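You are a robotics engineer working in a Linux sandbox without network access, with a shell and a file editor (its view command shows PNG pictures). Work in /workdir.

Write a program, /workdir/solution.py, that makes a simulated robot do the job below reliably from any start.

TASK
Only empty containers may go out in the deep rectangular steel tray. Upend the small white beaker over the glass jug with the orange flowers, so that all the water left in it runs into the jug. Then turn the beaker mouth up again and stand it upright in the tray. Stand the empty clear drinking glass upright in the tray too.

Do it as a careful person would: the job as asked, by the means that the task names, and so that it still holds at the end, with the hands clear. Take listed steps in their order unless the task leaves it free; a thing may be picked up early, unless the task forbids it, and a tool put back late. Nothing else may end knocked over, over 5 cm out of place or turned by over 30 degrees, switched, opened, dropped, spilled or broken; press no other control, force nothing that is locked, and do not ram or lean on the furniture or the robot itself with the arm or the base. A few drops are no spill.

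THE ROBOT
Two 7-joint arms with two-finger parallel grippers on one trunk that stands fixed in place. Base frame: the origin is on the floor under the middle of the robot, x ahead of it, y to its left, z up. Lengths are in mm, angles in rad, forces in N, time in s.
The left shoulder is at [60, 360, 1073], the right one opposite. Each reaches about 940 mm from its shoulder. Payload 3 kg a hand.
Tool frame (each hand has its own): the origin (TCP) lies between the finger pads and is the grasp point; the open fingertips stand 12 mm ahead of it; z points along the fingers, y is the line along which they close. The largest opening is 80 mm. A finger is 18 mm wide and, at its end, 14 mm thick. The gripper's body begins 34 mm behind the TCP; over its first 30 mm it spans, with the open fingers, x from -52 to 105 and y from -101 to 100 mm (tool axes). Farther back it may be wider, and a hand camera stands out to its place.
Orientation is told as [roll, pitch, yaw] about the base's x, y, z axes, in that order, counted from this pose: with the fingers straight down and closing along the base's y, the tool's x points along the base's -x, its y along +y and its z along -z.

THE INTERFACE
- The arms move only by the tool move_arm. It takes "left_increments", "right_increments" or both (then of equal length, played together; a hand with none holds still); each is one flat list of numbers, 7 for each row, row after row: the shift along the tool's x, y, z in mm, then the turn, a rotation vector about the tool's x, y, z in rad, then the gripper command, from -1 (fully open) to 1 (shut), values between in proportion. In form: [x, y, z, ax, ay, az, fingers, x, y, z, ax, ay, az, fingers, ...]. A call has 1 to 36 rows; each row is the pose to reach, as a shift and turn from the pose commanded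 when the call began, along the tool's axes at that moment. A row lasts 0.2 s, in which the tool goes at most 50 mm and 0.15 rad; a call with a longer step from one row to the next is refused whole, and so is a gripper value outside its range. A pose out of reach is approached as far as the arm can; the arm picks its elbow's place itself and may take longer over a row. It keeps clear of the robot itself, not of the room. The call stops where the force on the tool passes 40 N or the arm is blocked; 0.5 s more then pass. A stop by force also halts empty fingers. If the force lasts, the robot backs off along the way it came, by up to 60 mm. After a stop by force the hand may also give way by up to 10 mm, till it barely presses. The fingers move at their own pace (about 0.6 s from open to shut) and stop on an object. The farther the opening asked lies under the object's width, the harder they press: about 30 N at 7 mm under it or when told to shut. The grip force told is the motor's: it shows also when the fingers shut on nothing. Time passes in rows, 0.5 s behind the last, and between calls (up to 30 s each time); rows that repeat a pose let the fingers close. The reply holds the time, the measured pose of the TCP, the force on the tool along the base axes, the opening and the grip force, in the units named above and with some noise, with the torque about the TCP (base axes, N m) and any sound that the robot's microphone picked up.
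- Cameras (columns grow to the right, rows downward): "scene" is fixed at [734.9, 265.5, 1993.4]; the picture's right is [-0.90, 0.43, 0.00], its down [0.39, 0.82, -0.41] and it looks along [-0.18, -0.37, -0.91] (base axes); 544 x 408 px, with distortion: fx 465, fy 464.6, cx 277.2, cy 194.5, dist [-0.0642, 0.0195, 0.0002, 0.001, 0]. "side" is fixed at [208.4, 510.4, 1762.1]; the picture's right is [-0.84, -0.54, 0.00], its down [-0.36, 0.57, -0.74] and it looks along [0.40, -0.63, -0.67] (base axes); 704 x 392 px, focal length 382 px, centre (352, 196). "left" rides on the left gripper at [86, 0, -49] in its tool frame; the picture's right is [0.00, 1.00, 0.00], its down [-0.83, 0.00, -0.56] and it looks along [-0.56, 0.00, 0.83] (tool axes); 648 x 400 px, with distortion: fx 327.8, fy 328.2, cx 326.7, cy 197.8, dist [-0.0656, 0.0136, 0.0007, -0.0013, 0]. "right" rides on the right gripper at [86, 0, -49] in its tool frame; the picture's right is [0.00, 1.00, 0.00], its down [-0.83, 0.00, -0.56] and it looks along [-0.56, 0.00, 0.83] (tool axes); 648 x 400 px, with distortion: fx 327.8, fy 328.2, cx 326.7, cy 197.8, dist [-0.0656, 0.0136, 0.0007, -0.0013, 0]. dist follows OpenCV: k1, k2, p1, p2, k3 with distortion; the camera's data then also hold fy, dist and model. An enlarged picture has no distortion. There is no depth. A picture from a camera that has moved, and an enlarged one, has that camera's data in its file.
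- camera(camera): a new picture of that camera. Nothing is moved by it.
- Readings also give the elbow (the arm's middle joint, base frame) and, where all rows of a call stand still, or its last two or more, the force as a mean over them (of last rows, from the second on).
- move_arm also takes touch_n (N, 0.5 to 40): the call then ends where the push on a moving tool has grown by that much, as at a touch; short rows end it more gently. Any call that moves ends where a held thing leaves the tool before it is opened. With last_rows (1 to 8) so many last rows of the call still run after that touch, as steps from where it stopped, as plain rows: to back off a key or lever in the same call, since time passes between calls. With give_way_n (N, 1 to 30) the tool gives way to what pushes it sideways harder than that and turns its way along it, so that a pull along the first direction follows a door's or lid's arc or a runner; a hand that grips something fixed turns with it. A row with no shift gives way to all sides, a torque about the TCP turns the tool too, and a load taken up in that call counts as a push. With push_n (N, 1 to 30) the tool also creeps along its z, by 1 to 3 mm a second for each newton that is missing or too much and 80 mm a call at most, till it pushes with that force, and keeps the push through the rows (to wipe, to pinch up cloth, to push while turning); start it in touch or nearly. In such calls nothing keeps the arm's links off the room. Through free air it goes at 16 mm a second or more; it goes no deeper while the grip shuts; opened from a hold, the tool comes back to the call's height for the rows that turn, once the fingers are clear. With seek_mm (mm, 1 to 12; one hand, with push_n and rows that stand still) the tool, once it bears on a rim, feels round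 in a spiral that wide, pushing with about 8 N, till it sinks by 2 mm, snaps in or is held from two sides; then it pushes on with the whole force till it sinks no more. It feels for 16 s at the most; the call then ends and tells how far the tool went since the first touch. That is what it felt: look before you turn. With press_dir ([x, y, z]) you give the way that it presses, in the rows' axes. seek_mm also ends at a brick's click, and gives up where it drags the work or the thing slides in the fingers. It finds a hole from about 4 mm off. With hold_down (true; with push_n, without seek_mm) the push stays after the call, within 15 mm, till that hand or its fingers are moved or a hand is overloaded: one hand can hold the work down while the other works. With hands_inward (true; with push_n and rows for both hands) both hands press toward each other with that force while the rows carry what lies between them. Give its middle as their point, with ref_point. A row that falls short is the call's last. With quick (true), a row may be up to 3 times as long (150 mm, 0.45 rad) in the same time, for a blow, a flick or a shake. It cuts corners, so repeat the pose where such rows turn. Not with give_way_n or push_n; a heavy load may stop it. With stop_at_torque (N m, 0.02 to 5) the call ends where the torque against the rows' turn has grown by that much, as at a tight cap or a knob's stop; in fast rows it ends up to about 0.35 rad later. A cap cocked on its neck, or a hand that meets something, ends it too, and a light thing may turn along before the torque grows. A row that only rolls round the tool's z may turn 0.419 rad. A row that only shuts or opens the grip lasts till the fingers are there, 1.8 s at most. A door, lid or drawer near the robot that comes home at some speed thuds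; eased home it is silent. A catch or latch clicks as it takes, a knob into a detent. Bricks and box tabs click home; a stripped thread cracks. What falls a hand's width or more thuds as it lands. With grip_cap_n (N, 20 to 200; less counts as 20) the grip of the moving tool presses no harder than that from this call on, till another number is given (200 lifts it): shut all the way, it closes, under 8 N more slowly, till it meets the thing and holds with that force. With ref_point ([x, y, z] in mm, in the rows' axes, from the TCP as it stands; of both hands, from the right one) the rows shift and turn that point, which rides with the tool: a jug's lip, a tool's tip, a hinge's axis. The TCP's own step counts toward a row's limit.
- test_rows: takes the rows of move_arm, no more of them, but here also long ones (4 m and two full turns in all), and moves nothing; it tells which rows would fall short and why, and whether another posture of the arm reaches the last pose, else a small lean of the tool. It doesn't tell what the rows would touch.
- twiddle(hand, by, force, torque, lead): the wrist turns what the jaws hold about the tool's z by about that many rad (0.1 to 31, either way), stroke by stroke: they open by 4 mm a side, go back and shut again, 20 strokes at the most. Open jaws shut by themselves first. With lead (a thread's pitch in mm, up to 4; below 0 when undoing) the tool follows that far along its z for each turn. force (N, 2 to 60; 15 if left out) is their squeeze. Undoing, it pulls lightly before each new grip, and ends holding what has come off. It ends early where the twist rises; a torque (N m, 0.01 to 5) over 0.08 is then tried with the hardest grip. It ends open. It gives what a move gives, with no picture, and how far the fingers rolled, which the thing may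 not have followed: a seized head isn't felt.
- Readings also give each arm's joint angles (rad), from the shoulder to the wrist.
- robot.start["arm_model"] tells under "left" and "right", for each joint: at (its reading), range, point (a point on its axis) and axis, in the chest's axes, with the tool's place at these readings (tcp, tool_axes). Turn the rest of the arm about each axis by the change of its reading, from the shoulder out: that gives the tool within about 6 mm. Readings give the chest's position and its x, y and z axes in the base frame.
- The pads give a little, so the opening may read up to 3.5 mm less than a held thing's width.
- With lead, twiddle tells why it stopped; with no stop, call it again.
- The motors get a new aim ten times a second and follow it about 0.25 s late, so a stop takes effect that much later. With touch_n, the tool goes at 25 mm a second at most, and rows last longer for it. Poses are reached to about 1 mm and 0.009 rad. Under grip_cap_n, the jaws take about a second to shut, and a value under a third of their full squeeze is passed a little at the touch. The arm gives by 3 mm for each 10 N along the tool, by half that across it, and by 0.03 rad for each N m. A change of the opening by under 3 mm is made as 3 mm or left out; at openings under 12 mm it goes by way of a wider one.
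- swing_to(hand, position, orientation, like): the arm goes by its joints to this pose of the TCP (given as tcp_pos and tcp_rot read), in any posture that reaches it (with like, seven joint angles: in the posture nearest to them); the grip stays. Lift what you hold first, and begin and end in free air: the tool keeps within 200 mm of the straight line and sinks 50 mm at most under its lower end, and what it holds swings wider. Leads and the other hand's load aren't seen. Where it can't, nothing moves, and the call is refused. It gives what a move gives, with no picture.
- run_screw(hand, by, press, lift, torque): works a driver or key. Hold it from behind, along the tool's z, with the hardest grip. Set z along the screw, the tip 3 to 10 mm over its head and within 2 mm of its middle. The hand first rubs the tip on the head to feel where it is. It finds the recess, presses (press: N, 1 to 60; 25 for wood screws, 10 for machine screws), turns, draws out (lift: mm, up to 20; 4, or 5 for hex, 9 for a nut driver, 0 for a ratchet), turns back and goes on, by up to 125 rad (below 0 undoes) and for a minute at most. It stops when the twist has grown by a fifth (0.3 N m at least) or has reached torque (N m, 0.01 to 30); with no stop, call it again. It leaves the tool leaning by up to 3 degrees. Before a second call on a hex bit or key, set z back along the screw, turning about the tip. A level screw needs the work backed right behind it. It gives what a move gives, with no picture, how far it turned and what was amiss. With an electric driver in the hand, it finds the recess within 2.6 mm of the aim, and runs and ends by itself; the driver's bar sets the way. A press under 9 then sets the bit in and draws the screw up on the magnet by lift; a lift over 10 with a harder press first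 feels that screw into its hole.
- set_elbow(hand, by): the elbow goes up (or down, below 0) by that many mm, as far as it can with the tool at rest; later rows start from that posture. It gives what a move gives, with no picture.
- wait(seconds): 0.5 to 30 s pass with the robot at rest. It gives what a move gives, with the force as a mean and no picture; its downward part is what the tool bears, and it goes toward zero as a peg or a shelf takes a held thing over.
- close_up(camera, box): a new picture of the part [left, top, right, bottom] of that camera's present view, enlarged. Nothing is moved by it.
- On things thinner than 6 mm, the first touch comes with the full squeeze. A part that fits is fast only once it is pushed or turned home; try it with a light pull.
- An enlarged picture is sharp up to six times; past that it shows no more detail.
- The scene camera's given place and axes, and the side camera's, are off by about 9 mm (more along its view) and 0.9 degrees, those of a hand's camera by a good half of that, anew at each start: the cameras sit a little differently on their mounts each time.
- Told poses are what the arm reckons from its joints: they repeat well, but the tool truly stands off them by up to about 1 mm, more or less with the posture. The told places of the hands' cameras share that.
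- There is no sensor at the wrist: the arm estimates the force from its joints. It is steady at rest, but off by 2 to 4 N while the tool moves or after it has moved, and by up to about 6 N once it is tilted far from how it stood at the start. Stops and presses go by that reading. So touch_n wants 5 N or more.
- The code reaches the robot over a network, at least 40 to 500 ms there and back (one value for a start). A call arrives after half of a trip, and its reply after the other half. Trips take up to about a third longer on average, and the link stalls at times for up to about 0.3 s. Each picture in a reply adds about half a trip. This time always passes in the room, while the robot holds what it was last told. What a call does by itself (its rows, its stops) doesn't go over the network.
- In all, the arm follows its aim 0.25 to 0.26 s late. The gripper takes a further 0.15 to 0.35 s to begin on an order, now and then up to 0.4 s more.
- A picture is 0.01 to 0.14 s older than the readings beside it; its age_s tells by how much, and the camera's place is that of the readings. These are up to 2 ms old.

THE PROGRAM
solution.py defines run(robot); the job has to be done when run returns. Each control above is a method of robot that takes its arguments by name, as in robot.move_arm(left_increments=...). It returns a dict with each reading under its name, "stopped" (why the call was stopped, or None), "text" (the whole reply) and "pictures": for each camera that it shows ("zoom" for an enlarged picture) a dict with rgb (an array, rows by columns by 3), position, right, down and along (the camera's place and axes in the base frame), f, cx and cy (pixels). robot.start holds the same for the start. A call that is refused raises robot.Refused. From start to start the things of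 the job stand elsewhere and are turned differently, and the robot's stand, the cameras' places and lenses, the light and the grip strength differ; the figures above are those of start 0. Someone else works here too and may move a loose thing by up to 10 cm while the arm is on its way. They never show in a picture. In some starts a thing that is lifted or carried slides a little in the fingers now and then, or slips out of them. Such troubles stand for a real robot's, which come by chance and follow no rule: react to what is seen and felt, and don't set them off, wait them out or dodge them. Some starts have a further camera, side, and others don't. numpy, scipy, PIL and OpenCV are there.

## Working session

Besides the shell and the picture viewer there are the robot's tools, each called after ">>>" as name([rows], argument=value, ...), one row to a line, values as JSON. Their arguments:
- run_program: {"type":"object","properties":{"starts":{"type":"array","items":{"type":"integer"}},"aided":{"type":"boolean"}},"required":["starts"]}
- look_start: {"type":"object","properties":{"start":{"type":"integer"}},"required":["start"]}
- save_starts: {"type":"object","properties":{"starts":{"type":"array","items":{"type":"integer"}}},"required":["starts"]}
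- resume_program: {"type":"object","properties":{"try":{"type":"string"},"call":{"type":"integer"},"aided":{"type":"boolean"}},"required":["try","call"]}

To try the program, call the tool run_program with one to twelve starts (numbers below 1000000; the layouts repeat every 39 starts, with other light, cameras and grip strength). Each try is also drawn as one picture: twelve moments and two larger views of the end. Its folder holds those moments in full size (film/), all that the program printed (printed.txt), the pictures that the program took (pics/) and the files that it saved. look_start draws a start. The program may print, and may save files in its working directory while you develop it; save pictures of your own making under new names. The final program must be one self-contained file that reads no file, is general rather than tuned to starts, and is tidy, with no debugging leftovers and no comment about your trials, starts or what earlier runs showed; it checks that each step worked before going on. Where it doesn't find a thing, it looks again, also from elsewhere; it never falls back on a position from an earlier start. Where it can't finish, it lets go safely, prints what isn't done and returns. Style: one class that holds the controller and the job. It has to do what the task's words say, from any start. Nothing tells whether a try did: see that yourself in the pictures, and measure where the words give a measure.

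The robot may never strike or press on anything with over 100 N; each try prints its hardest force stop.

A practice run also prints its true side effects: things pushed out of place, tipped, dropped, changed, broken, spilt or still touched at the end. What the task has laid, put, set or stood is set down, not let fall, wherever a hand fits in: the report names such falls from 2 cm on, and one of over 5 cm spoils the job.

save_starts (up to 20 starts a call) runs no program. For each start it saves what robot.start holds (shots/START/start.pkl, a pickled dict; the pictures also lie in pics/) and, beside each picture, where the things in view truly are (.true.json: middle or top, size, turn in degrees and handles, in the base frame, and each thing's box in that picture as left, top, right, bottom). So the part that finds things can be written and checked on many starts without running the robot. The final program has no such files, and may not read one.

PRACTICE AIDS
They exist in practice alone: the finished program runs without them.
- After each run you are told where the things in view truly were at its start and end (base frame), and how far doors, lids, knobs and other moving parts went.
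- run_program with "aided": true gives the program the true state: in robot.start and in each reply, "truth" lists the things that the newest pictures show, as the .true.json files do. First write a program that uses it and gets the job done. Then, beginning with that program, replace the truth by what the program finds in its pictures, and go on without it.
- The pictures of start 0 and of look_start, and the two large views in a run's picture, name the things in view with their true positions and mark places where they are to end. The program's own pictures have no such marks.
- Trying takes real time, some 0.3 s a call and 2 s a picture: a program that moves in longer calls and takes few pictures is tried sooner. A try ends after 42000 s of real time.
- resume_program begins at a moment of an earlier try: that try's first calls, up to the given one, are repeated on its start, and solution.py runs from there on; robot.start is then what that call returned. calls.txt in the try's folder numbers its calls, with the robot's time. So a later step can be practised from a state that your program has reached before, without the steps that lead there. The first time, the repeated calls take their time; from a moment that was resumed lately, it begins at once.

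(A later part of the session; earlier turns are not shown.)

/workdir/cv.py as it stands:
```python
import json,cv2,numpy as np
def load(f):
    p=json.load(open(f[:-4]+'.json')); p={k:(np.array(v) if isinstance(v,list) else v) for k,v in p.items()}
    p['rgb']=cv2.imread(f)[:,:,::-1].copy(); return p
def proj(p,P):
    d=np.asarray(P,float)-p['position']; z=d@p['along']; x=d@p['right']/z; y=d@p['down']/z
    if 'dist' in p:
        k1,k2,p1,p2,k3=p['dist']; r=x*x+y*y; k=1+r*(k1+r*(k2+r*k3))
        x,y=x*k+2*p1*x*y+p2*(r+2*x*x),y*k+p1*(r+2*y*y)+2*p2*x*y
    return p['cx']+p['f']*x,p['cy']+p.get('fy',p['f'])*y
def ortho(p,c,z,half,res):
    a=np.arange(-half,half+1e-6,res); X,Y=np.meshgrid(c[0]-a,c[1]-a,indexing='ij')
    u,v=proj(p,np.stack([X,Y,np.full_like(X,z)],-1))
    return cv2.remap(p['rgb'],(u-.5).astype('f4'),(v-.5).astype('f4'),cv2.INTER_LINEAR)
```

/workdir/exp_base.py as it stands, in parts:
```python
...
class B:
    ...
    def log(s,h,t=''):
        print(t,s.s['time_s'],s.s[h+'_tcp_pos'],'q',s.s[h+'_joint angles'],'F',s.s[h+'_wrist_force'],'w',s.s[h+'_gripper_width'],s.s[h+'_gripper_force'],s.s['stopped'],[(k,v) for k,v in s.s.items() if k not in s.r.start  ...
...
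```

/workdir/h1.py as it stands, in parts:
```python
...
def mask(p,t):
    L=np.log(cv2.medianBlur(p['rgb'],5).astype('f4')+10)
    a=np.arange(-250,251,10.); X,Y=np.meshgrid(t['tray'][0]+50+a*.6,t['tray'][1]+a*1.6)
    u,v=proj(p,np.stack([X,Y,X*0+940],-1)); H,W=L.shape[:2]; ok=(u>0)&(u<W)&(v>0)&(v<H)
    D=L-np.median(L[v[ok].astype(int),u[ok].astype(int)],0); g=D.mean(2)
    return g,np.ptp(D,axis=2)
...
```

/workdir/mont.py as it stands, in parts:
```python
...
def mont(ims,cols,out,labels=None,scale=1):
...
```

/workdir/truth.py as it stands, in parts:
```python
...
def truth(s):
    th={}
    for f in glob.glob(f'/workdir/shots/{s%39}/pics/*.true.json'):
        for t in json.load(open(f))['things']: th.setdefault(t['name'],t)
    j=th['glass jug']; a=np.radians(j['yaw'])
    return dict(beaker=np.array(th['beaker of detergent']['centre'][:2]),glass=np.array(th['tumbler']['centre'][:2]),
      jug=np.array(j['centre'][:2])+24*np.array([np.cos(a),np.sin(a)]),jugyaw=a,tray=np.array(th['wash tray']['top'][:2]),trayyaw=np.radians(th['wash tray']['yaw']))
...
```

```bash
cd /workdir && head -c 2200 runs/008_start5/printed.txt; cat > h2.py <<'E'
from cv import *; from truth import *; from mont import mont; from h1 import mask
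from scipy import ndimage as ni
import glob,sys,time
xs=np.arange(200,1100,8.); ys=np.arange(-850,650,8.); zs=np.arange(952,1200,12.)
G=np.stack(np.meshgrid(xs,ys,zs,indexing='ij'),-1)
def show(Hm,t):
    im=cv2.applyColorMap(np.clip((Hm-940),0,255).astype('u1'),cv2.COLORMAP_TURBO)[:,:,::-1]; im=cv2.resize(im,None,fx=3,fy=3,interpolation=0)
    for k,r in (('beaker',29),('glass',40),('jug',60)): cv2.circle(im,(int((t[k][1]+854)*3/8),int((t[k][0]-196)*3/8)),int(r*3/8),(255,255,255))
    return im
def hull(ps,t):
    seen=np.zeros(G.shape[:3]); occ=seen.copy()
    for p in ps:
        g,c=mask(p,t); m=((abs(g)>.45)|(c>.25)).astype('u1'); m=cv2.morphologyEx(m,cv2.MORPH_CLOSE,np.ones((11,11)))
        u,v=proj(p,G); H,W=m.shape; d=G-p['position']; ok=(u>0)&(u<W)&(v>0)&(v<(H if W!=648 else 290))&(d@p['along']>.6*np.linalg.norm(d,axis=-1))
        seen+=ok; occ[ok]+=m[v[ok].astype(int),u[ok].astype(int)]
    o=(occ>=2)&(occ>=.75*seen)
    return np.where(o,zs,940).max(2)
def stereo(ref,others):
    H,W=ref['rgb'].shape[:2]; v,u=np.mgrid[0:H:1,0:W:1]+.5
    D=ref['along']+((u-ref['cx'])/ref['f'])[...,None]*ref['right']+((v-ref['cy'])/ref['f'])[...,None]*ref['down']
    def prep(p):
        g=np.log(p['rgb'].astype('f4').mean(2)+20); return cv2.GaussianBlur(g,(0,0),1)-cv2.GaussianBlur(g,(0,0),3)
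    def samp(p,g,P):
        a,b=proj(p,P); return cv2.remap(g,(a-.5).astype('f4'),(b-.5).astype('f4'),1)
    bx=lambda a:cv2.blur(a,(11,11)); A=samp(ref,prep(ref),ref['position']+D); gs=[prep(p) for p in others]; Z=np.r_[np.arange(940,1230,10.)]; S=[]
    for z in Z:
        P=ref['position']+D*((z-ref['position'][2])/D[...,2])[...,None]; s=[]
        for p,g in zip(others,gs):
            Bq=samp(p,g,P); s.append(2*bx(A*Bq)/(bx(A*A)+bx(Bq*Bq)+.015**2))
        S.append(np.min(s,0))
    S=np.array(S); z=Z[S.argmax(0)]; ok=S.max(0)>.75
    return (ref['position']+D*((z-ref['position'][2])/D[...,2])[...,None])[ok]
ims=[]
for d in sorted(glob.glob('runs/008_*'))[:6]:
    s=int(d.split('start')[1]); t=truth(s); ps=[load(f) for f in sorted(glob.glob(d+'/pics/*.png'))[4:]]
    t0=time.time(); ims.append(show(hull([ps[i] for i in (2,5,6,7,8,9,10,11)],t),t)); t1=time.time()
    ims.append(show(hull([ps[i] for i in (2,5,6,9,11)],t),t))
    P=np.vstack([stereo(ps[2],ps[:2]),stereo(ps[5],ps[3:5])]); print(s,t1-t0,time.time()-t1)
    n,_=np.histogramdd(P,[np.r_[xs-4,1e4],np.r_[ys-4,1e4],np.arange(935,1236,10)]); o=(n>0)&(ni.uniform_filter(n,3)*27>=40)
    ims.append(show(np.where(o,np.arange(940,1231,10),940).max(2),t))
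mont(ims,3,'v/a.png',scale=.85)
E
python h2.py
```

```text
 1.8 [380.6, 330.1, 1429.8] q [0.347, -0.489, -0.147, 1.587, -0.072, 2.04, -0.012] F [-0.2, 0.7, 0.7] w 79.9 0.2 None []
 3.0 [298.8, 250.7, 1429.1] q [0.389, -0.634, 0.023, 1.693, 0.007, 2.08, 0.209] F [0.5, 1.6, -1.5] w 79.9 0.1 None []
 4.1 [300.4, 329.0, 1430.5] q [0.374, -0.688, -0.103, 1.714, -0.075, 2.108, 0.051] F [-0.6, 0.5, 0.3] w 79.9 0.0 None []
 5.5 [379.8, -330.2, 1430.3] q [0.124, -0.483, -0.019, 1.588, -0.007, 2.033, -0.091] F [0.7, -1.3, 0.3] w 79.9 0.0 None []
 6.8 [299.7, -249.9, 1429.5] q [0.15, -0.641, 0.129, 1.689, 0.086, 2.086, 0.096] F [0.7, -1.0, 1.2] w 79.9 0.1 None []
 8.1 [300.6, -329.6, 1430.5] q [0.145, -0.679, -0.01, 1.714, -0.003, 2.105, -0.068] F [-1.3, -0.9, 1.7] w 79.9 0.1 None []
 11.9 [500.8, 250.3, 1419.4] q [0.867, -0.532, -0.4, 1.789, -0.279, 1.386, -1.414] F [-0.4, 0.6, 0.2] w 79.9 0.1 None []
 15.4 [699.1, 151.4, 1422.4] q [1.145, 0.003, -0.831, 1.499, -0.007, 0.812, -3.121] F [-0.6, -0.4, 1.6] w 79.9 0.0 None []
 21.8 [299.7, 327.5, 1431.3] q [0.384, -0.682, -0.103, 1.705, -0.08, 2.119, 0.068] F [-0.3, 0.9, 0.2] w 79.9 0.1 None []
 25.4 [500.3, -250.4, 1419.4] q [0.609, -0.497, -0.244, 1.801, -0.148, 1.354, -1.513] F [-1.4, -1.6, 0.3] w 79.9 0.1 None []
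 29.0 [700.8, -150.2, 1419.0] q [0.777, 0.009, -0.461, 1.497, -0.012, 0.817, -3.115] F [-2.1, -3.6, 0.5] w 79.9 0.1 None []
 35.5 [298.9, -329.3, 1431.0] q [0.145, -0.679, -0.005, 1.712, -0.009, 2.11, -0.059] F [-0.1, -1.0, 1.3] w 79.9 0.0 None []
                                                                                                                                                                                                                                                                                                                                                                                                                                                                                                                                                                                                                                                                                                                                                                 10 0.4382634162902832 1.434969425201416
18 0.4231753349304199 1.3491172790527344
21 0.38649749755859375 1.2825686931610107
23 0.38781118392944336 1.301245927810669
28 0.3932225704193115 1.146791934967041
31 0.35767197608947754 1.1749696731567383
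```

View /workdir/v/a.png

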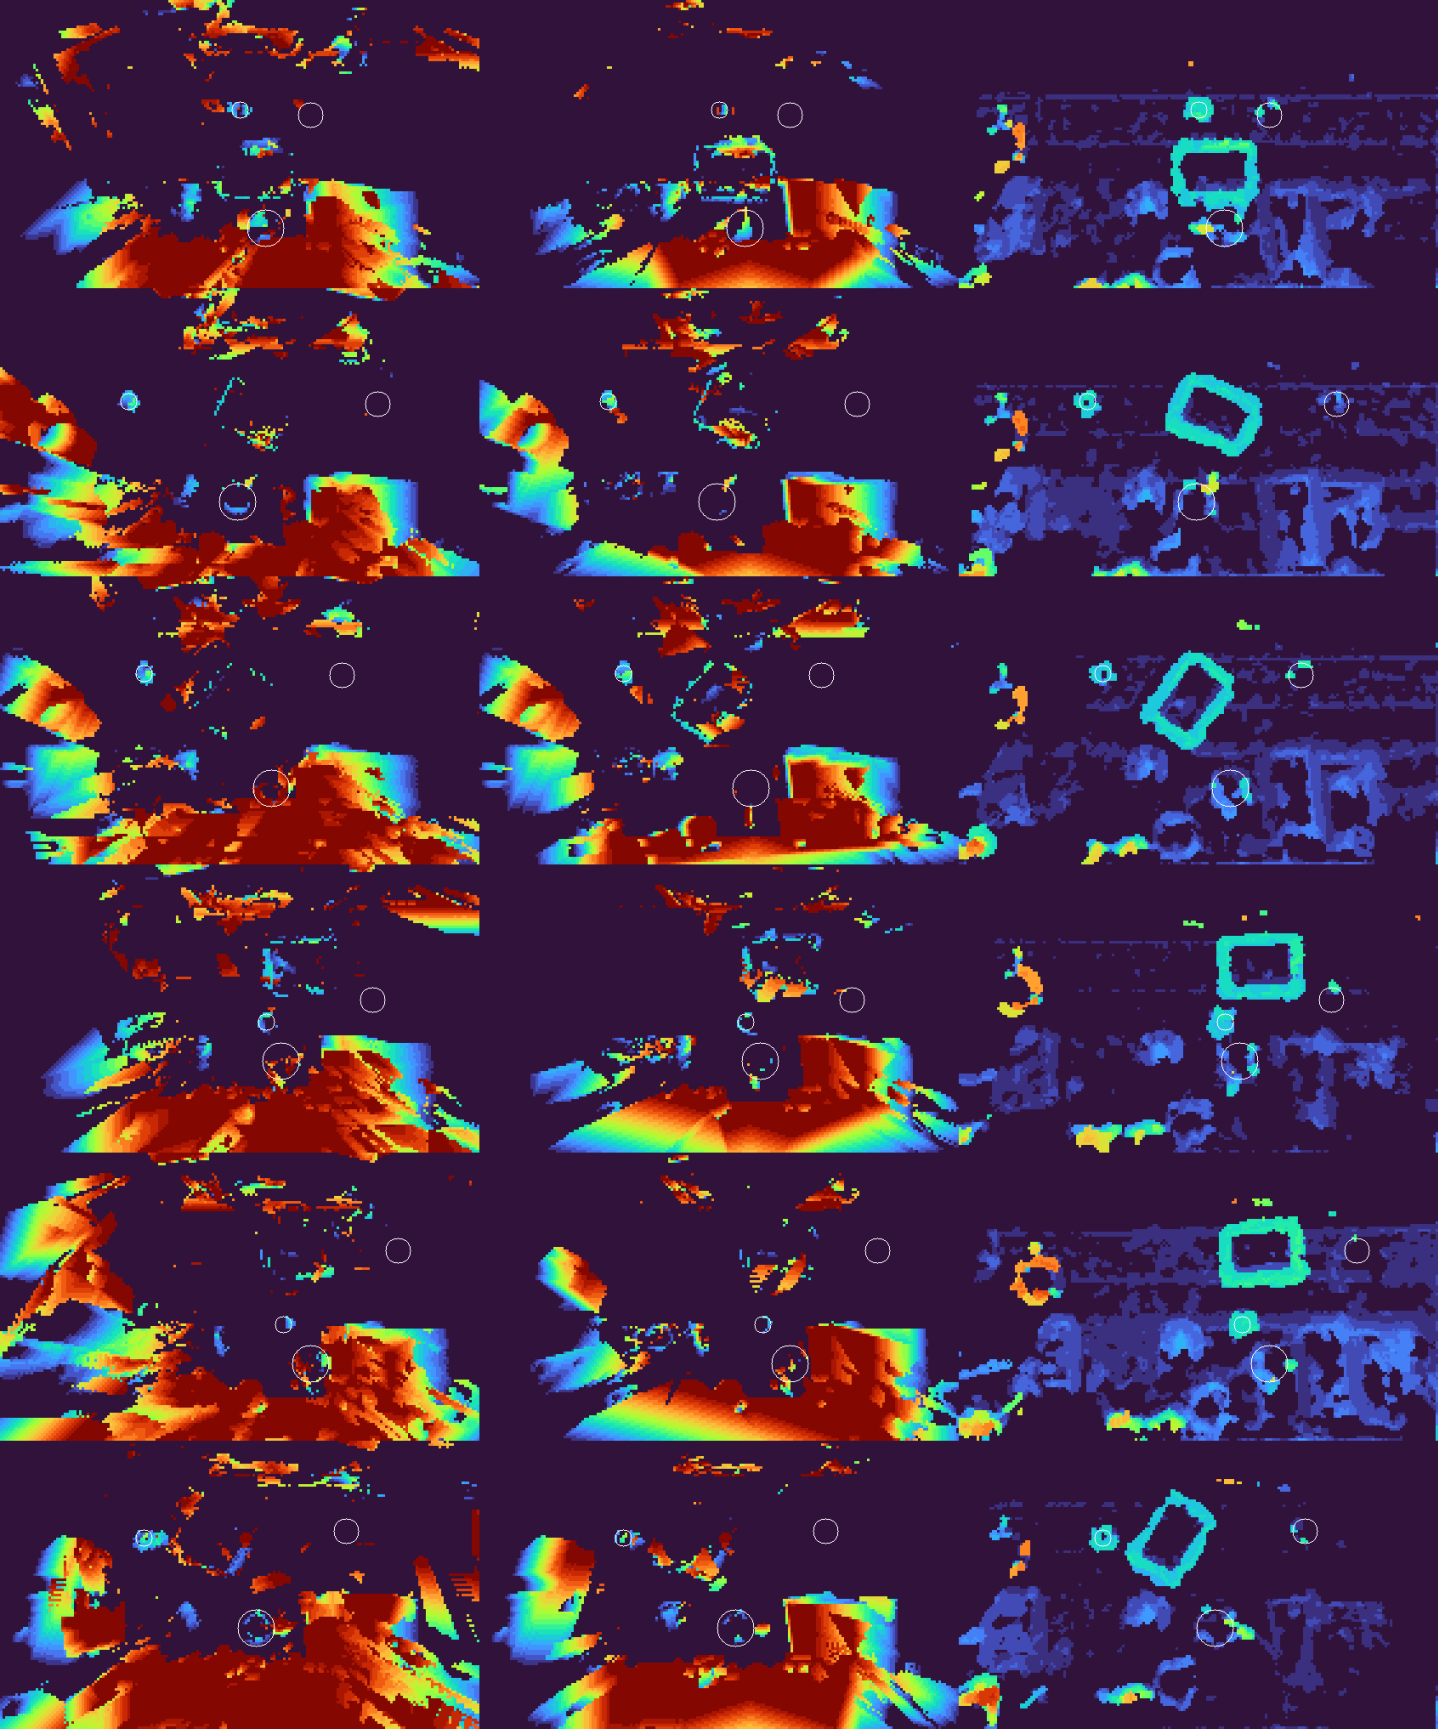

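```bash
cd /workdir && cat > part0.py <<'E'
"""Empty the beaker into the jug, then stand the beaker and the glass in the tray.

The things are found by their rims. One Kalman filter joins the sightings of
all cameras and learns how each camera sits on its mount; stereo from the hand
cameras maps the rest of the bench. The beaker is upended in a grip from the
side, stood down, and taken again from above, since only that grip fits into
the tray. The glass is wider than the jaws and is taken by its wall.

Lengths are in mm and angles in rad. A pose is (position, tool axes).
"""
from itertools import product

import cv2
import numpy as np
from numpy.linalg import norm
from scipy import ndimage
from scipy.spatial import cKDTree
from scipy.spatial.transform import Rotation

UP = np.array([0.0, 0.0, 1.0])
HANDS = ("right", "left")
INWARD = {"right": 1, "left": -1}
CAMERAS = HANDS + ("scene", "side")

BENCH = 940.0
TRAY_FLOOR = BENCH + 4
WORK_MIDDLE, WORK_SPAN = np.array([640.0, 0.0]), (420, 620)

# A thing's outline runs round a core rectangle, which is a point for round
# things. Seen from the core, "rim" is the distance of the visible rim and
# "wall" the range that is solid. "cell" is the grid on which it is sought.
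SHAPES = {
    "tray": dict(height=75, core=(96.5, 61.7), rim=19.0, wall=(8, 23), cell=2.0),
    "beaker": dict(height=75, core=(0, 0), rim=27.8, wall=(0, 29), cell=0.8),
    "glass": dict(height=92, core=(0, 0), rim=38.5, wall=(0, 40), cell=0.8),
    "jug": dict(height=166, core=(0, 0), rim=50.7, wall=(0, 62), cell=0.9),
}

# The filter's state: shift and turn of each camera, then x, y of each thing.
STATE = {name: slice(6 * i, 6 * i + 6) for i, name in enumerate(CAMERAS)}
STATE.update({name: slice(24 + 2 * i, 26 + 2 * i) for i, name in enumerate(SHAPES)})
MOUNT_SPREAD = np.array([6.0, 6.0, 12.0, 0.011, 0.011, 0.011])
CHANCE_MATCH = 0.2      # share of a rim that any texture seems to show
SEEN = 0.4              # support by which a thing counts as seen
E
cat > part1.py <<'E'

    # ------------------------------------------------------------------ seeing

    def place(self, name):
        return self.mean[STATE[name]].copy()

    def top(self, name):
        return self.floor[name] + SHAPES[name]["height"]

    def outlook(self, camera, picture):
        """Place and axes of a picture's camera, with its mount error put right."""
        axes = np.column_stack([picture[key] for key in ("right", "down", "along")])
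        error = self.mean[STATE[camera]]
        return picture["position"] + axes @ error[:3], axes @ self.turn(error[3:])

    def sample(self, camera, picture, image, points):
        """The image's values at points of the room, and which points it shows."""
        origin, axes = self.outlook(camera, picture)
        x, y, depth = np.moveaxis(((points - origin) @ axes).astype("f4"), -1, 0)
        x, y = (np.clip(side / np.maximum(depth, 1), -3, 3) for side in (x, y))
        k1, k2, p1, p2, k3 = map(float, picture.get("dist", np.zeros(5)))
        r2 = x * x + y * y
        gain = 1 + r2 * (k1 + r2 * (k2 + r2 * k3)) + 2 * (p1 * y + p2 * x)
        u = picture["cx"] - 0.5 + picture["f"] * (x * gain + p2 * r2)
        v = picture["cy"] - 0.5 + picture.get("fy", picture["f"]) * (y * gain + p1 * r2)
        rows, columns = image.shape
        shown = (depth > 1) & (u > 2) & (u < columns - 3) & (v > 2) & (v < rows - 3)
        values = cv2.remap(image, u.astype("f4"), v.astype("f4"), cv2.INTER_CUBIC,
                           borderMode=cv2.BORDER_REPLICATE)
        return values, shown

    @staticmethod
    def grey(picture, blur):
        return cv2.GaussianBlur(np.log(np.float32(picture["rgb"]).mean(2) + 20), (0, 0), blur)

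    @staticmethod
    def off_core(name, offsets, yaw):
        """Way from a thing's core to points; x, y are held as complex numbers."""
        length, width = SHAPES[name]["core"]
        local = offsets * np.exp(-1j * yaw)
        nearest = np.clip(local.real, -length, length) + 1j * np.clip(local.imag, -width, width)
        return (local - nearest) * np.exp(1j * yaw)

    def sight(self, name, camera, picture, middle, span):
        """Spots near middle where the picture's edges run along the thing's rim."""
        shape, level = SHAPES[name], self.top(name)
        cell = shape["cell"]
        extent = shape["rim"] + np.hypot(*shape["core"]) + 5 * cell
        xs, ys = (np.arange(m - s - extent, m + s + extent, cell) for m, s in zip(middle, span))
        origin, axes = self.outlook(camera, picture)
        blur = max(0.3, 0.5 * cell * picture["f"] / norm(origin - [*middle, level]))
        grid = np.stack(np.broadcast_arrays(xs[:, None], ys, level), -1)
        plan, shown = self.sample(camera, picture, self.grey(picture, blur), grid)

        # Edge directions as double angles: bright and dark rims match alike.
        gx, gy = cv2.Scharr(plan, -1, 0, 1) / 32, cv2.Scharr(plan, -1, 1, 0) / 32
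        power, cos2, sin2 = (cv2.GaussianBlur(part, (0, 0), 0.7) for part in
                             (gx * gx + gy * gy, gx * gx - gy * gy, 2 * gx * gy))
        weight = shown / (power + 1e-4 * cell)
        cos2, sin2 = cos2 * weight, sin2 * weight

        steps = cell * np.arange(-int(extent / cell), int(extent / cell) + 1)
        match, yaws = np.zeros_like(plan), np.zeros_like(plan)
        for yaw in np.linspace(0, np.pi, 60 if any(shape["core"]) else 1, endpoint=False):
            way = self.off_core(name, steps[:, None] + 1j * steps, yaw)
            line = np.exp(-0.25 * ((abs(way) - shape["rim"]) / cell) ** 2)
            kernel = line / line.sum() * np.exp(2j * np.angle(way))
            score = (cv2.filter2D(cos2, -1, np.float32(kernel.real))
                     + cv2.filter2D(sin2, -1, np.float32(kernel.imag)))
            yaws[score > match] = yaw
            match = np.maximum(match, score)

        peaks = (match > CHANCE_MATCH) & (match == cv2.dilate(match, np.ones((11, 11))))
        peaks &= (abs(grid[..., :2] - middle) <= span).all(-1)
        best = np.argsort(-match[peaks])[:12]
        spots = list(zip(match[peaks][best], grid[peaks][best], yaws[peaks][best]))
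        return dict(camera=camera, origin=origin, axes=axes, spots=spots)

    def restarted(self, name, place, spread):
        """The filter's state with all that it knew of one thing replaced."""
        mean, cov, own = self.mean.copy(), self.cov.copy(), STATE[name]
        mean[own] = place
        cov[own, :] = cov[:, own] = 0
        cov[own, own] = spread ** 2 * np.eye(2)
        return mean, cov

    def weigh(self, name, sightings, mean, cov):
        """Feed a filter state with the spot of each sighting that suits it best."""
        support, heading = 0.0, 0j
        for sighting in sightings:
            mount, axes, options = STATE[sighting["camera"]], sighting["axes"], []
            for score, point, yaw in sighting["spots"]:
                ray = point - sighting["origin"]
                onto_rim = np.column_stack([np.eye(2), -ray[:2] / ray[2]])
                slope = np.zeros((2, len(mean)))
                slope[:, STATE[name]] = np.eye(2)
                slope[:, mount] = -onto_rim @ np.hstack([axes, np.cross(axes.T, ray).T])
                miss = point[:2] - mean[STATE[name]] - slope[:, mount] @ (mean - self.mean)[mount]
                noise = (1.4 * SHAPES[name]["cell"]) ** 2 * onto_rim @ onto_rim.T
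                trust = np.linalg.inv(slope @ cov @ slope.T + noise)
                merit = (score - CHANCE_MATCH) * (1 - miss @ trust @ miss / 20)
                if merit > 0:
                    options.append((merit, yaw, miss, slope, trust))
            if options:
                merit, yaw, miss, slope, trust = max(options, key=lambda option: option[0])
                gain = cov @ slope.T @ trust
                mean, cov = mean + gain @ miss, cov - gain @ slope @ cov
                cov = (cov + cov.T) / 2
                support += merit
                heading += merit ** 2 * np.exp(2j * yaw)
        return dict(support=support, mean=mean, cov=cov, yaw=np.angle(heading) / 2)

    def best_guess(self, name, sightings):
        """The place on which the sightings agree most, whatever was known before."""
        guesses = [dict(support=0.0)]
        ranked = sorted((s for s in sightings if s["spots"]), key=lambda s: -s["spots"][0][0])
        for first in ranked:
            others = [s for s in ranked if s is not first]
            for spot in first["spots"][:4]:
                guesses.append(self.weigh(name, [dict(first, spots=[spot])] + others,
                                          *self.restarted(name, spot[1][:2], 200)))
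        return max(guesses, key=lambda guess: guess["support"])

    def believe(self, name, guess):
        self.mean, self.cov, self.yaw[name] = guess["mean"], guess["cov"], guess["yaw"]
E
cat > t1.py <<'E'
import glob,sys,time
src=open('part0.py').read()+'''
class Job:
    def __init__(self):
        self.mean=np.zeros(32); self.cov=np.diag(np.r_[np.tile(.58*MOUNT_SPREAD,2),np.tile(MOUNT_SPREAD,2),np.zeros(8)]**2); self.yaw={}; self.floor=dict.fromkeys(SHAPES,BENCH)
    turn=staticmethod(lambda v:Rotation.from_rotvec(v).as_matrix())
'''+open('part1.py').read()
exec(src)
from cv import load; from truth import truth
np.set_printoptions(precision=1,suppress=True,linewidth=200)
for d in sorted(glob.glob('runs/008_*'))+sorted(glob.glob('runs/007_*')):
    s=int(d.split('start')[1]); t=truth(s); fs=sorted(glob.glob(d+'/pics/*.png'))[4:]
    idx=(2,5,6,9,11) if '008' in d else (0,4,8,18,20)
    cam=lambda f:f.split('_')[-1][:-4]
    V=[(cam(fs[i]),load(fs[i])) for i in idx]; j=Job(); o=[]; t0=time.time()
    for n in SHAPES:
        S=[j.sight(n,c,p,WORK_MIDDLE,WORK_SPAN) for c,p in V]; g=j.best_guess(n,S)
        g2=j.best_guess(n,[dict(x,spots=[q for q in x['spots'] if norm(q[1][:2]-t[n])>(25 if n=='tray' else 12)]) for x in S]); j.believe(n,g)
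        o.append('%s %.2f/%.2f'%(n[0],g['support'],g2['support']))
    print(s,*o,'err',np.array([norm(j.place(n)-t[n]) for n in SHAPES]),'yaw %.1f'%((np.degrees(j.yaw['tray']-t['trayyaw'])+90)%180-90),'sd',np.sqrt(np.diag(j.cov))[[0,1,2,26,27,30,31]],'%.0fs'%(time.time()-t0),flush=True)
    if '007' in d:
        o=[]
        for n,ii in (('glass',(23,24)),('beaker',(29,30))):
            for i in ii:
                S=[j.sight(n,cam(fs[i]),load(fs[i]),j.place(n),(130,130))]; a=j.weigh(n,S,j.mean,j.cov); b=j.best_guess(n,S)
                o.append('%s %.2f %.2f (2nd %.2f) e%.1f'%(n[0],a['support'],b['support'],S[0]['spots'][1][0]-.2 if len(S[0]['spots'])>1 else 0,norm(b['mean'][STATE[n]]-t[n]) if b['support'] else -1))
        print('      ',*o,sep=' | ')
E
python t1.py
```

```text
10 t 3.31/0.96 b 2.40/1.23 g 1.27/0.70 j 1.24/0.60 err [3.3 1.  1.3 3.3] yaw 1.0 sd [2.3 2.4 2.3 1.  0.9 1.4 1.2] 13s
18 t 2.88/1.03 b 1.24/1.03 g 0.81/0.74 j 1.64/0.67 err [2.5 1.5 1.  4.3] yaw -1.8 sd [2.5 2.4 4.2 1.9 1.9 1.2 1.3] 13s
21 t 2.88/0.87 b 1.38/0.96 g 1.85/0.75 j 1.70/0.66 err [0.5 1.6 1.2 2.9] yaw 0.1 sd [1.9 2.1 2.1 1.6 1.4 1.  1.1] 13s
23 t 2.53/1.04 b 3.49/0.90 g 1.79/0.57 j 1.39/0.52 err [1.4 2.6 2.3 1.8] yaw -1.0 sd [1.8 2.3 1.5 0.8 0.8 1.  1.1] 13s
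28 t 2.60/0.93 b 2.95/1.25 g 0.99/0.66 j 1.13/0.51 err [1.2 0.4 1.6 2.3] yaw 1.0 sd [2.6 2.4 2.3 0.9 0.9 1.3 1.3] 14s
31 t 2.38/1.05 b 1.43/1.04 g 1.99/0.82 j 1.64/0.68 err [3.5 1.4 1.8 2.4] yaw -1.0 sd [1.9 2.1 2.2 1.6 1.4 1.  1. ] 14s
36 t 2.00/1.01 b 0.84/0.84 g 1.08/0.72 j 1.47/0.78 err [  0.7 909.9   1.    1.3] yaw 0.0 sd [2.5 2.6 3.6 2.7 3.5 2.2 2. ] 13s
5 t 2.75/1.05 b 1.41/1.10 g 1.40/0.61 j 1.22/0.57 err [1.5 3.2 2.3 1.9] yaw 1.0 sd [2.3 2.4 2.8 1.5 1.4 1.  1.1] 13s
1 t 3.34/1.15 b 2.69/1.13 g 1.03/0.56 j 1.38/0.65 err [1.2 2.2 1.8 4.8] yaw 0.3 sd [2.3 2.5 2.6 1.4 1.2 1.1 1.2] 13s
       | g 0.60 0.67 (2nd 0.27) e1.7 | g 0.45 0.49 (2nd 0.21) e3.5 | b 0.72 0.74 (2nd 0.46) e2.8 | b 0.41 0.48 (2nd 0.19) e8.0
14 t 2.57/0.97 b 2.18/1.03 g 1.55/0.95 j 0.90/0.86 err [1.1 2.3 1.7 0.2] yaw 1.7 sd [2.3 2.2 2.4 1.3 1.6 1.2 0.9] 13s
       | g 0.67 0.67 (2nd 0.27) e1.7 | g 0.48 0.48 (2nd 0.19) e1.7 | b 0.76 0.77 (2nd 0.30) e1.2 | b 0.71 0.73 (2nd 0.23) e3.3
19 t 3.16/0.97 b 3.36/1.20 g 1.62/0.47 j 1.17/0.65 err [0.8 1.8 2.5 1.4] yaw -1.0 sd [1.7 2.4 1.6 0.9 0.8 1.1 1.1] 13s
       | g 0.58 0.68 (2nd 0.13) e2.5 | g 0.35 0.37 (2nd 0.13) e2.5 | b 0.69 0.77 (2nd 0.48) e1.3 | b 0.68 0.76 (2nd 0.17) e1.3
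22 t 2.10/1.15 b 1.34/1.29 g 1.05/0.74 j 1.56/1.06 err [4.  5.3 3.1 8.5] yaw 1.1 sd [2.6 2.6 3.4 1.9 1.7 1.3 1.3] 13s
       | g 0.47 0.57 (2nd 0.31) e4.0 | g 0.16 0.29 (2nd 0.19) e74.6 | b 0.74 0.75 (2nd 0.55) e4.2 | b 0.67 0.68 (2nd 0.34) e5.8
27 t 1.90/0.86 b 1.52/1.52 g 0.87/0.87 j 0.68/0.68 err [ 13.4 994.  571.8 166.1] yaw -0.2 sd [2.6 2.6 3.7 2.8 3.7 2.4 2.5] 13s
       | g 0.00 0.00 (2nd 0.00) e-1.0 | g 0.00 0.00 (2nd 0.00) e-1.0 | b 0.00 0.00 (2nd 0.00) e-1.0 | b 0.00 0.00 (2nd 0.00) e-1.0
3 t 3.00/1.55 b 3.29/1.24 g 1.73/0.56 j 1.03/0.83 err [1.4 0.2 1.7 3.7] yaw -1.0 sd [1.8 2.4 1.9 1.  0.9 1.1 1. ] 12s
       | g 0.62 0.62 (2nd 0.11) e1.3 | g 0.42 0.43 (2nd 0.23) e2.9 | b 0.75 0.77 (2nd 0.49) e1.8 | b 0.71 0.73 (2nd 0.20) e2.6
30 t 2.98/0.84 b 2.59/1.13 g 0.79/0.59 j 1.10/0.64 err [1.4 3.7 4.1 2.1] yaw 0.0 sd [2.5 2.5 3.  1.3 1.2 1.2 1.2] 12s
       | g 0.53 0.59 (2nd 0.21) e3.2 | g 0.28 0.34 (2nd 0.22) e6.1 | b 0.72 0.76 (2nd 0.59) e5.0 | b 0.61 0.63 (2nd 0.24) e6.3
37 t 3.27/0.97 b 2.02/1.13 g 1.13/0.74 j 0.94/0.58 err [2.  2.3 0.6 0.3] yaw -0.0 sd [2.8 2.6 3.5 1.9 2.1 1.8 1.7] 13s
       | g 0.64 0.66 (2nd 0.15) e2.3 | g 0.44 0.45 (2nd 0.17) e3.0 | b 0.75 0.77 (2nd 0.47) e3.8 | b 0.68 0.74 (2nd 0.14) e5.3
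4 t 3.01/0.95 b 3.12/1.13 g 1.47/0.65 j 1.77/0.67 err [1.1 0.9 2.5 1.9] yaw -0.0 sd [1.5 2.1 1.5 0.9 0.8 1.  1. ] 12s
       | g 0.55 0.57 (2nd 0.08) e1.9 | g 0.38 0.39 (2nd 0.20) e1.3 | b 0.71 0.77 (2nd 0.13) e2.6 | b 0.71 0.75 (2nd 0.19) e3.1
5 t 2.73/1.05 b 1.42/1.08 g 1.69/0.63 j 1.40/0.60 err [1.7 3.5 2.8 2.5] yaw 1.0 sd [1.9 2.2 1.9 1.4 1.3 0.9 1. ] 12s
       | g 0.67 0.68 (2nd 0.29) e2.5 | g 0.00 0.29 (2nd 0.22) e55.8 | b 0.59 0.78 (2nd 0.61) e3.3 | b 0.70 0.74 (2nd 0.37) e2.8
7 t 1.90/0.93 b 1.41/1.08 g 0.95/0.94 j 1.55/0.85 err [2.4 1.8 2.5 3.1] yaw 0.3 sd [2.6 2.4 5.3 1.9 1.9 1.  1.2] 12s
       | g 0.59 0.61 (2nd 0.25) e2.6 | g 0.32 0.33 (2nd 0.14) e4.4 | b 0.76 0.78 (2nd 0.42) e2.6 | b 0.76 0.77 (2nd 0.29) e1.9
9 t 2.71/1.13 b 2.03/1.09 g 1.56/0.73 j 1.04/0.70 err [1.2 0.9 0.8 3.8] yaw -0.0 sd [2.  2.4 1.9 1.4 1.3 1.1 1.2] 12s
       | g 0.64 0.65 (2nd 0.10) e2.0 | g 0.00 0.51 (2nd 0.14) e55.3 | b 0.70 0.78 (2nd 0.10) e2.7 | b 0.72 0.74 (2nd 0.25) e1.1
```

```bash
cd /workdir && cat > t0.py <<'E'
import glob,sys,time,pickle,os
src=open('part0.py').read()+'''
class Job:
    def __init__(self):
        self.mean=np.zeros(32); self.cov=np.diag(np.r_[np.tile(.58*MOUNT_SPREAD,2),np.tile(MOUNT_SPREAD,2),np.zeros(8)]**2); self.yaw={}; self.floor=dict.fromkeys(SHAPES,BENCH)
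    turn=staticmethod(lambda v:Rotation.from_rotvec(v).as_matrix())
'''+open('part1.py').read()
exec(src)
from cv import load; from truth import truth
np.set_printoptions(precision=1,suppress=True,linewidth=200)
cam=lambda f:f.split('_')[-1][:-4]
E
cat > t2.py <<'E'
exec(open('t0.py').read())
if len(sys.argv)>1 or not os.path.exists('c2.pkl'):
  C={}
  for d in sorted(glob.glob('runs/008_*')):
    s=int(d.split('start')[1]); fs=sorted(glob.glob(d+'/pics/*.png'))[4:]; j=Job()
    C[s]={n:[j.sight(n,cam(f),load(f),WORK_MIDDLE,WORK_SPAN) for f in fs] for n in SHAPES}
  pickle.dump(C,open('c2.pkl','wb'))
C=pickle.load(open('c2.pkl','rb'))
def sc(j,n,S,g): return ' '.join('%2.0f'%(100*j.weigh(n,[x],g['mean'],g['cov'])['support']) for x in S)
out={n:[] for n in SHAPES}
for s,c in C.items():
    t=truth(s)
    for n in SHAPES:
        j=Job(); S=c[n]; S1=[x for x in S if x['camera']!='side']; g=j.best_guess(n,S1)
        g2=j.best_guess(n,[dict(x,spots=[q for q in x['spots'] if norm(q[1][:2]-t[n])>25]) for x in S1])
        out[n].append('%2d %s %.2f/%.2f e%3.0f  %s  || %s'%(s,n[0],g['support'],g2['support'],norm(g['mean'][STATE[n]]-t[n]),sc(j,n,S,g),sc(j,n,S,g2))+str(g2['mean'][STATE[n]].round()))
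for n in out: print(*out[n],sep='\n')
E
python t2.py 1
```

```text
10 t 7.04/2.47 e  3  49 55 42 68 70 69 75 66 63 73 72 74  || 33 25 24 32 17 23 55  0 41  0 40  0[686. -68.]
18 t 7.01/1.68 e  2  70 70 67 71 74 72 72 71 67 50 70 37  ||  0  0  0 22 24 26 42  0  0  0 43 39[874. 159.]
21 t 7.13/1.60 e  1  72 72 68 73 74 73 74 70 66 31 74 43  ||  0  0 23 12 20 19 41 36 23  0 36  0[ 610. -159.]
23 t 6.85/1.80 e  2  71 72 71 74 73 73 76 67 71  0 76 39  || 19 33 30 29 33 31 46 60  0  0  0  0[565.  92.]
28 t 6.77/1.73 e  1  66 70 68 73 72 73 75 69 67 26 75 37  || 27 29 32 26 26 26 21 52  0  0 22  0[464. 107.]
31 t 6.39/1.73 e  0  65 68 68 71 74 71 73 66 68 35 69  0  || 20  0 18 21 29 20 39 22  0  0 38 40[782. 164.]
36 t 5.31/1.86 e  2  39 67 58 61 70 72 76 72 50  0 73  0  ||  0  0  0 37 26 35 39  0  0  0 39 45[665. 117.]
 5 t 6.61/1.59 e  1  54 61 54 75 75 76 70 67 58 49 73 43  || 32 27 29  0  0  0 37  0  0 39  0  0[793. 208.]
10 b 6.69/1.80 e  1  72 67 70 73 73 73 72 61 72  0 74 35  || 20  0  0 65  0 63 71  0  0  0  0 56[ 794. -375.]
18 b 3.92/1.89 e  4   0 66  0 73 71 72 70 65 61  0  0  0  ||  0  0  0 55 55 64 71 26  0  3  0 42[ 804. -479.]
21 b 4.14/1.74 e  2   0 66  0 74 74 72 69 66 66  0  0  0  ||  3 41 40  0  0  0 70 24 40 50  0 47[ 772. -449.]
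23 b 7.31/1.45 e  2  71 71 68 64 61 63 73 60 72 74 70 70  ||  0  0 32  0 59 60  0  0  0  0  0  0[ 702. -339.]
28 b 6.55/2.39 e  0  67 67 70 55 51 44 69 65 70 73 68 72  ||  0  0  0 63 60 64 71 34 30  0  0 58[ 749. -285.]
31 b 4.22/1.58 e  7   0 73  0 75 74 74 71 60 64  0  0  0  || 21  0  0 64 53 40 74 20  0  0  0 29[ 704. -379.]
36 b 3.51/1.91 e  1   0 61  0 72 75 71  0 65 67  0 46  0  ||  0  0  0 62  0 27  0  0  0 56 54 39[849. 523.]
 5 b 3.92/2.44 e  2   0 56 21 74 75 74 62 69 57  0  0  0  || 44 45 65  0  0  0 73  0 46 39  0 51[ 722. -454.]
10 g 2.89/1.16 e  2  29 29 24 40 34 33 41 38 53 32 32 15  ||  0  0  0 40  0 39 29  0  0  0  0 34[ 986. -186.]
18 g 2.36/1.35 e  1  44 44 43  0 29  0 43 42  0  0 42  0  ||  0  0  0 37 48 35  0  0  0  0  0 33[ 983. -185.]
21 g 4.87/1.10 e  1  52 49 45 54 46 43 40  0 57  0 44 64  ||  0 48  0  0  0  0  0  0 42 43  0  0[ 936. -125.]
23 g 3.56/1.36 e  2  49 36 40 34 27 28 45 39  0 36 39 38  ||  0  0  0 39 41 36 24  0  0  0 30 34[ 944. -138.]
28 g 2.24/1.40 e 11  56 50 48  0  0  0 50 53  0  0 29  0  ||  0  0  0 33 36 30  0  0  0  0 41 36[936. -97.]
31 g 4.34/1.01 e  3  45 45 43  0 42 32 56  0 63  0 52 69  ||  0 32  0  0  0  0 29  0 36 44  0  0[ 892. -120.]
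36 g 3.69/1.18 e  4  53 52 62  0 56  0 49 49 66  0 60  0  ||  0  0  0 42 33 39  0  7  0 27  0 24[ 764. -217.]
 5 g 3.33/0.98 e  3  52 51 46 36  0  0 45 26 39  0 32 61  ||  0  0  0 35  0 28  0  0  0  0 57  0[775. -75.]
10 j 1.72/0.96 e  3   0  0  0 22  0  0 45 31  0 37 24 47  ||  0  0  0  0  0  0 59  0  0  0  0 43[ 972. -163.]
18 j 2.23/0.85 e  2   0  0  0  0  0  0 56 51 22 55 40 57  ||  0  0  0 22  0 16 43  7  0  0  0 20[ 816. -237.]
21 j 2.20/0.67 e  2   0  0  0  0 25 22 62  0 23 46  0 44  ||  0  0  0  0  0  0 67  0  0  0  0  0[ 999. -156.]
23 j 2.05/0.83 e  1   0  0  0  0 20  0 52 29 37 45 23 42  ||  0  0  0  0  0  0 36  0  0  0  0 49[ 941. -126.]
28 j 1.31/0.86 e  6   0  0  0  0  0  0 54 47 22 46  0 23  ||  0  0  0  0  0 39 36  3  0  0  0 20[ 787. -157.]
31 j 2.89/1.05 e  2   0 16  0 18 22 20 50  1 43 53 29 48  ||  0  0  0  0  0  0 68  0  0  0  0 46[ 900. -166.]
36 j 2.73/0.85 e  3  24  0 14 20  0  0 51 52 50 55 37 54  ||  0  0  0  0  0  0 62  0  0  0  0 68[ 779. -217.]
 5 j 2.12/0.87 e  3  15  0  0 21  0 26 34 19 43 45  0 46  || 15  0  0  0  0  0 58  6  0 42  0  0[886. -79.]
```

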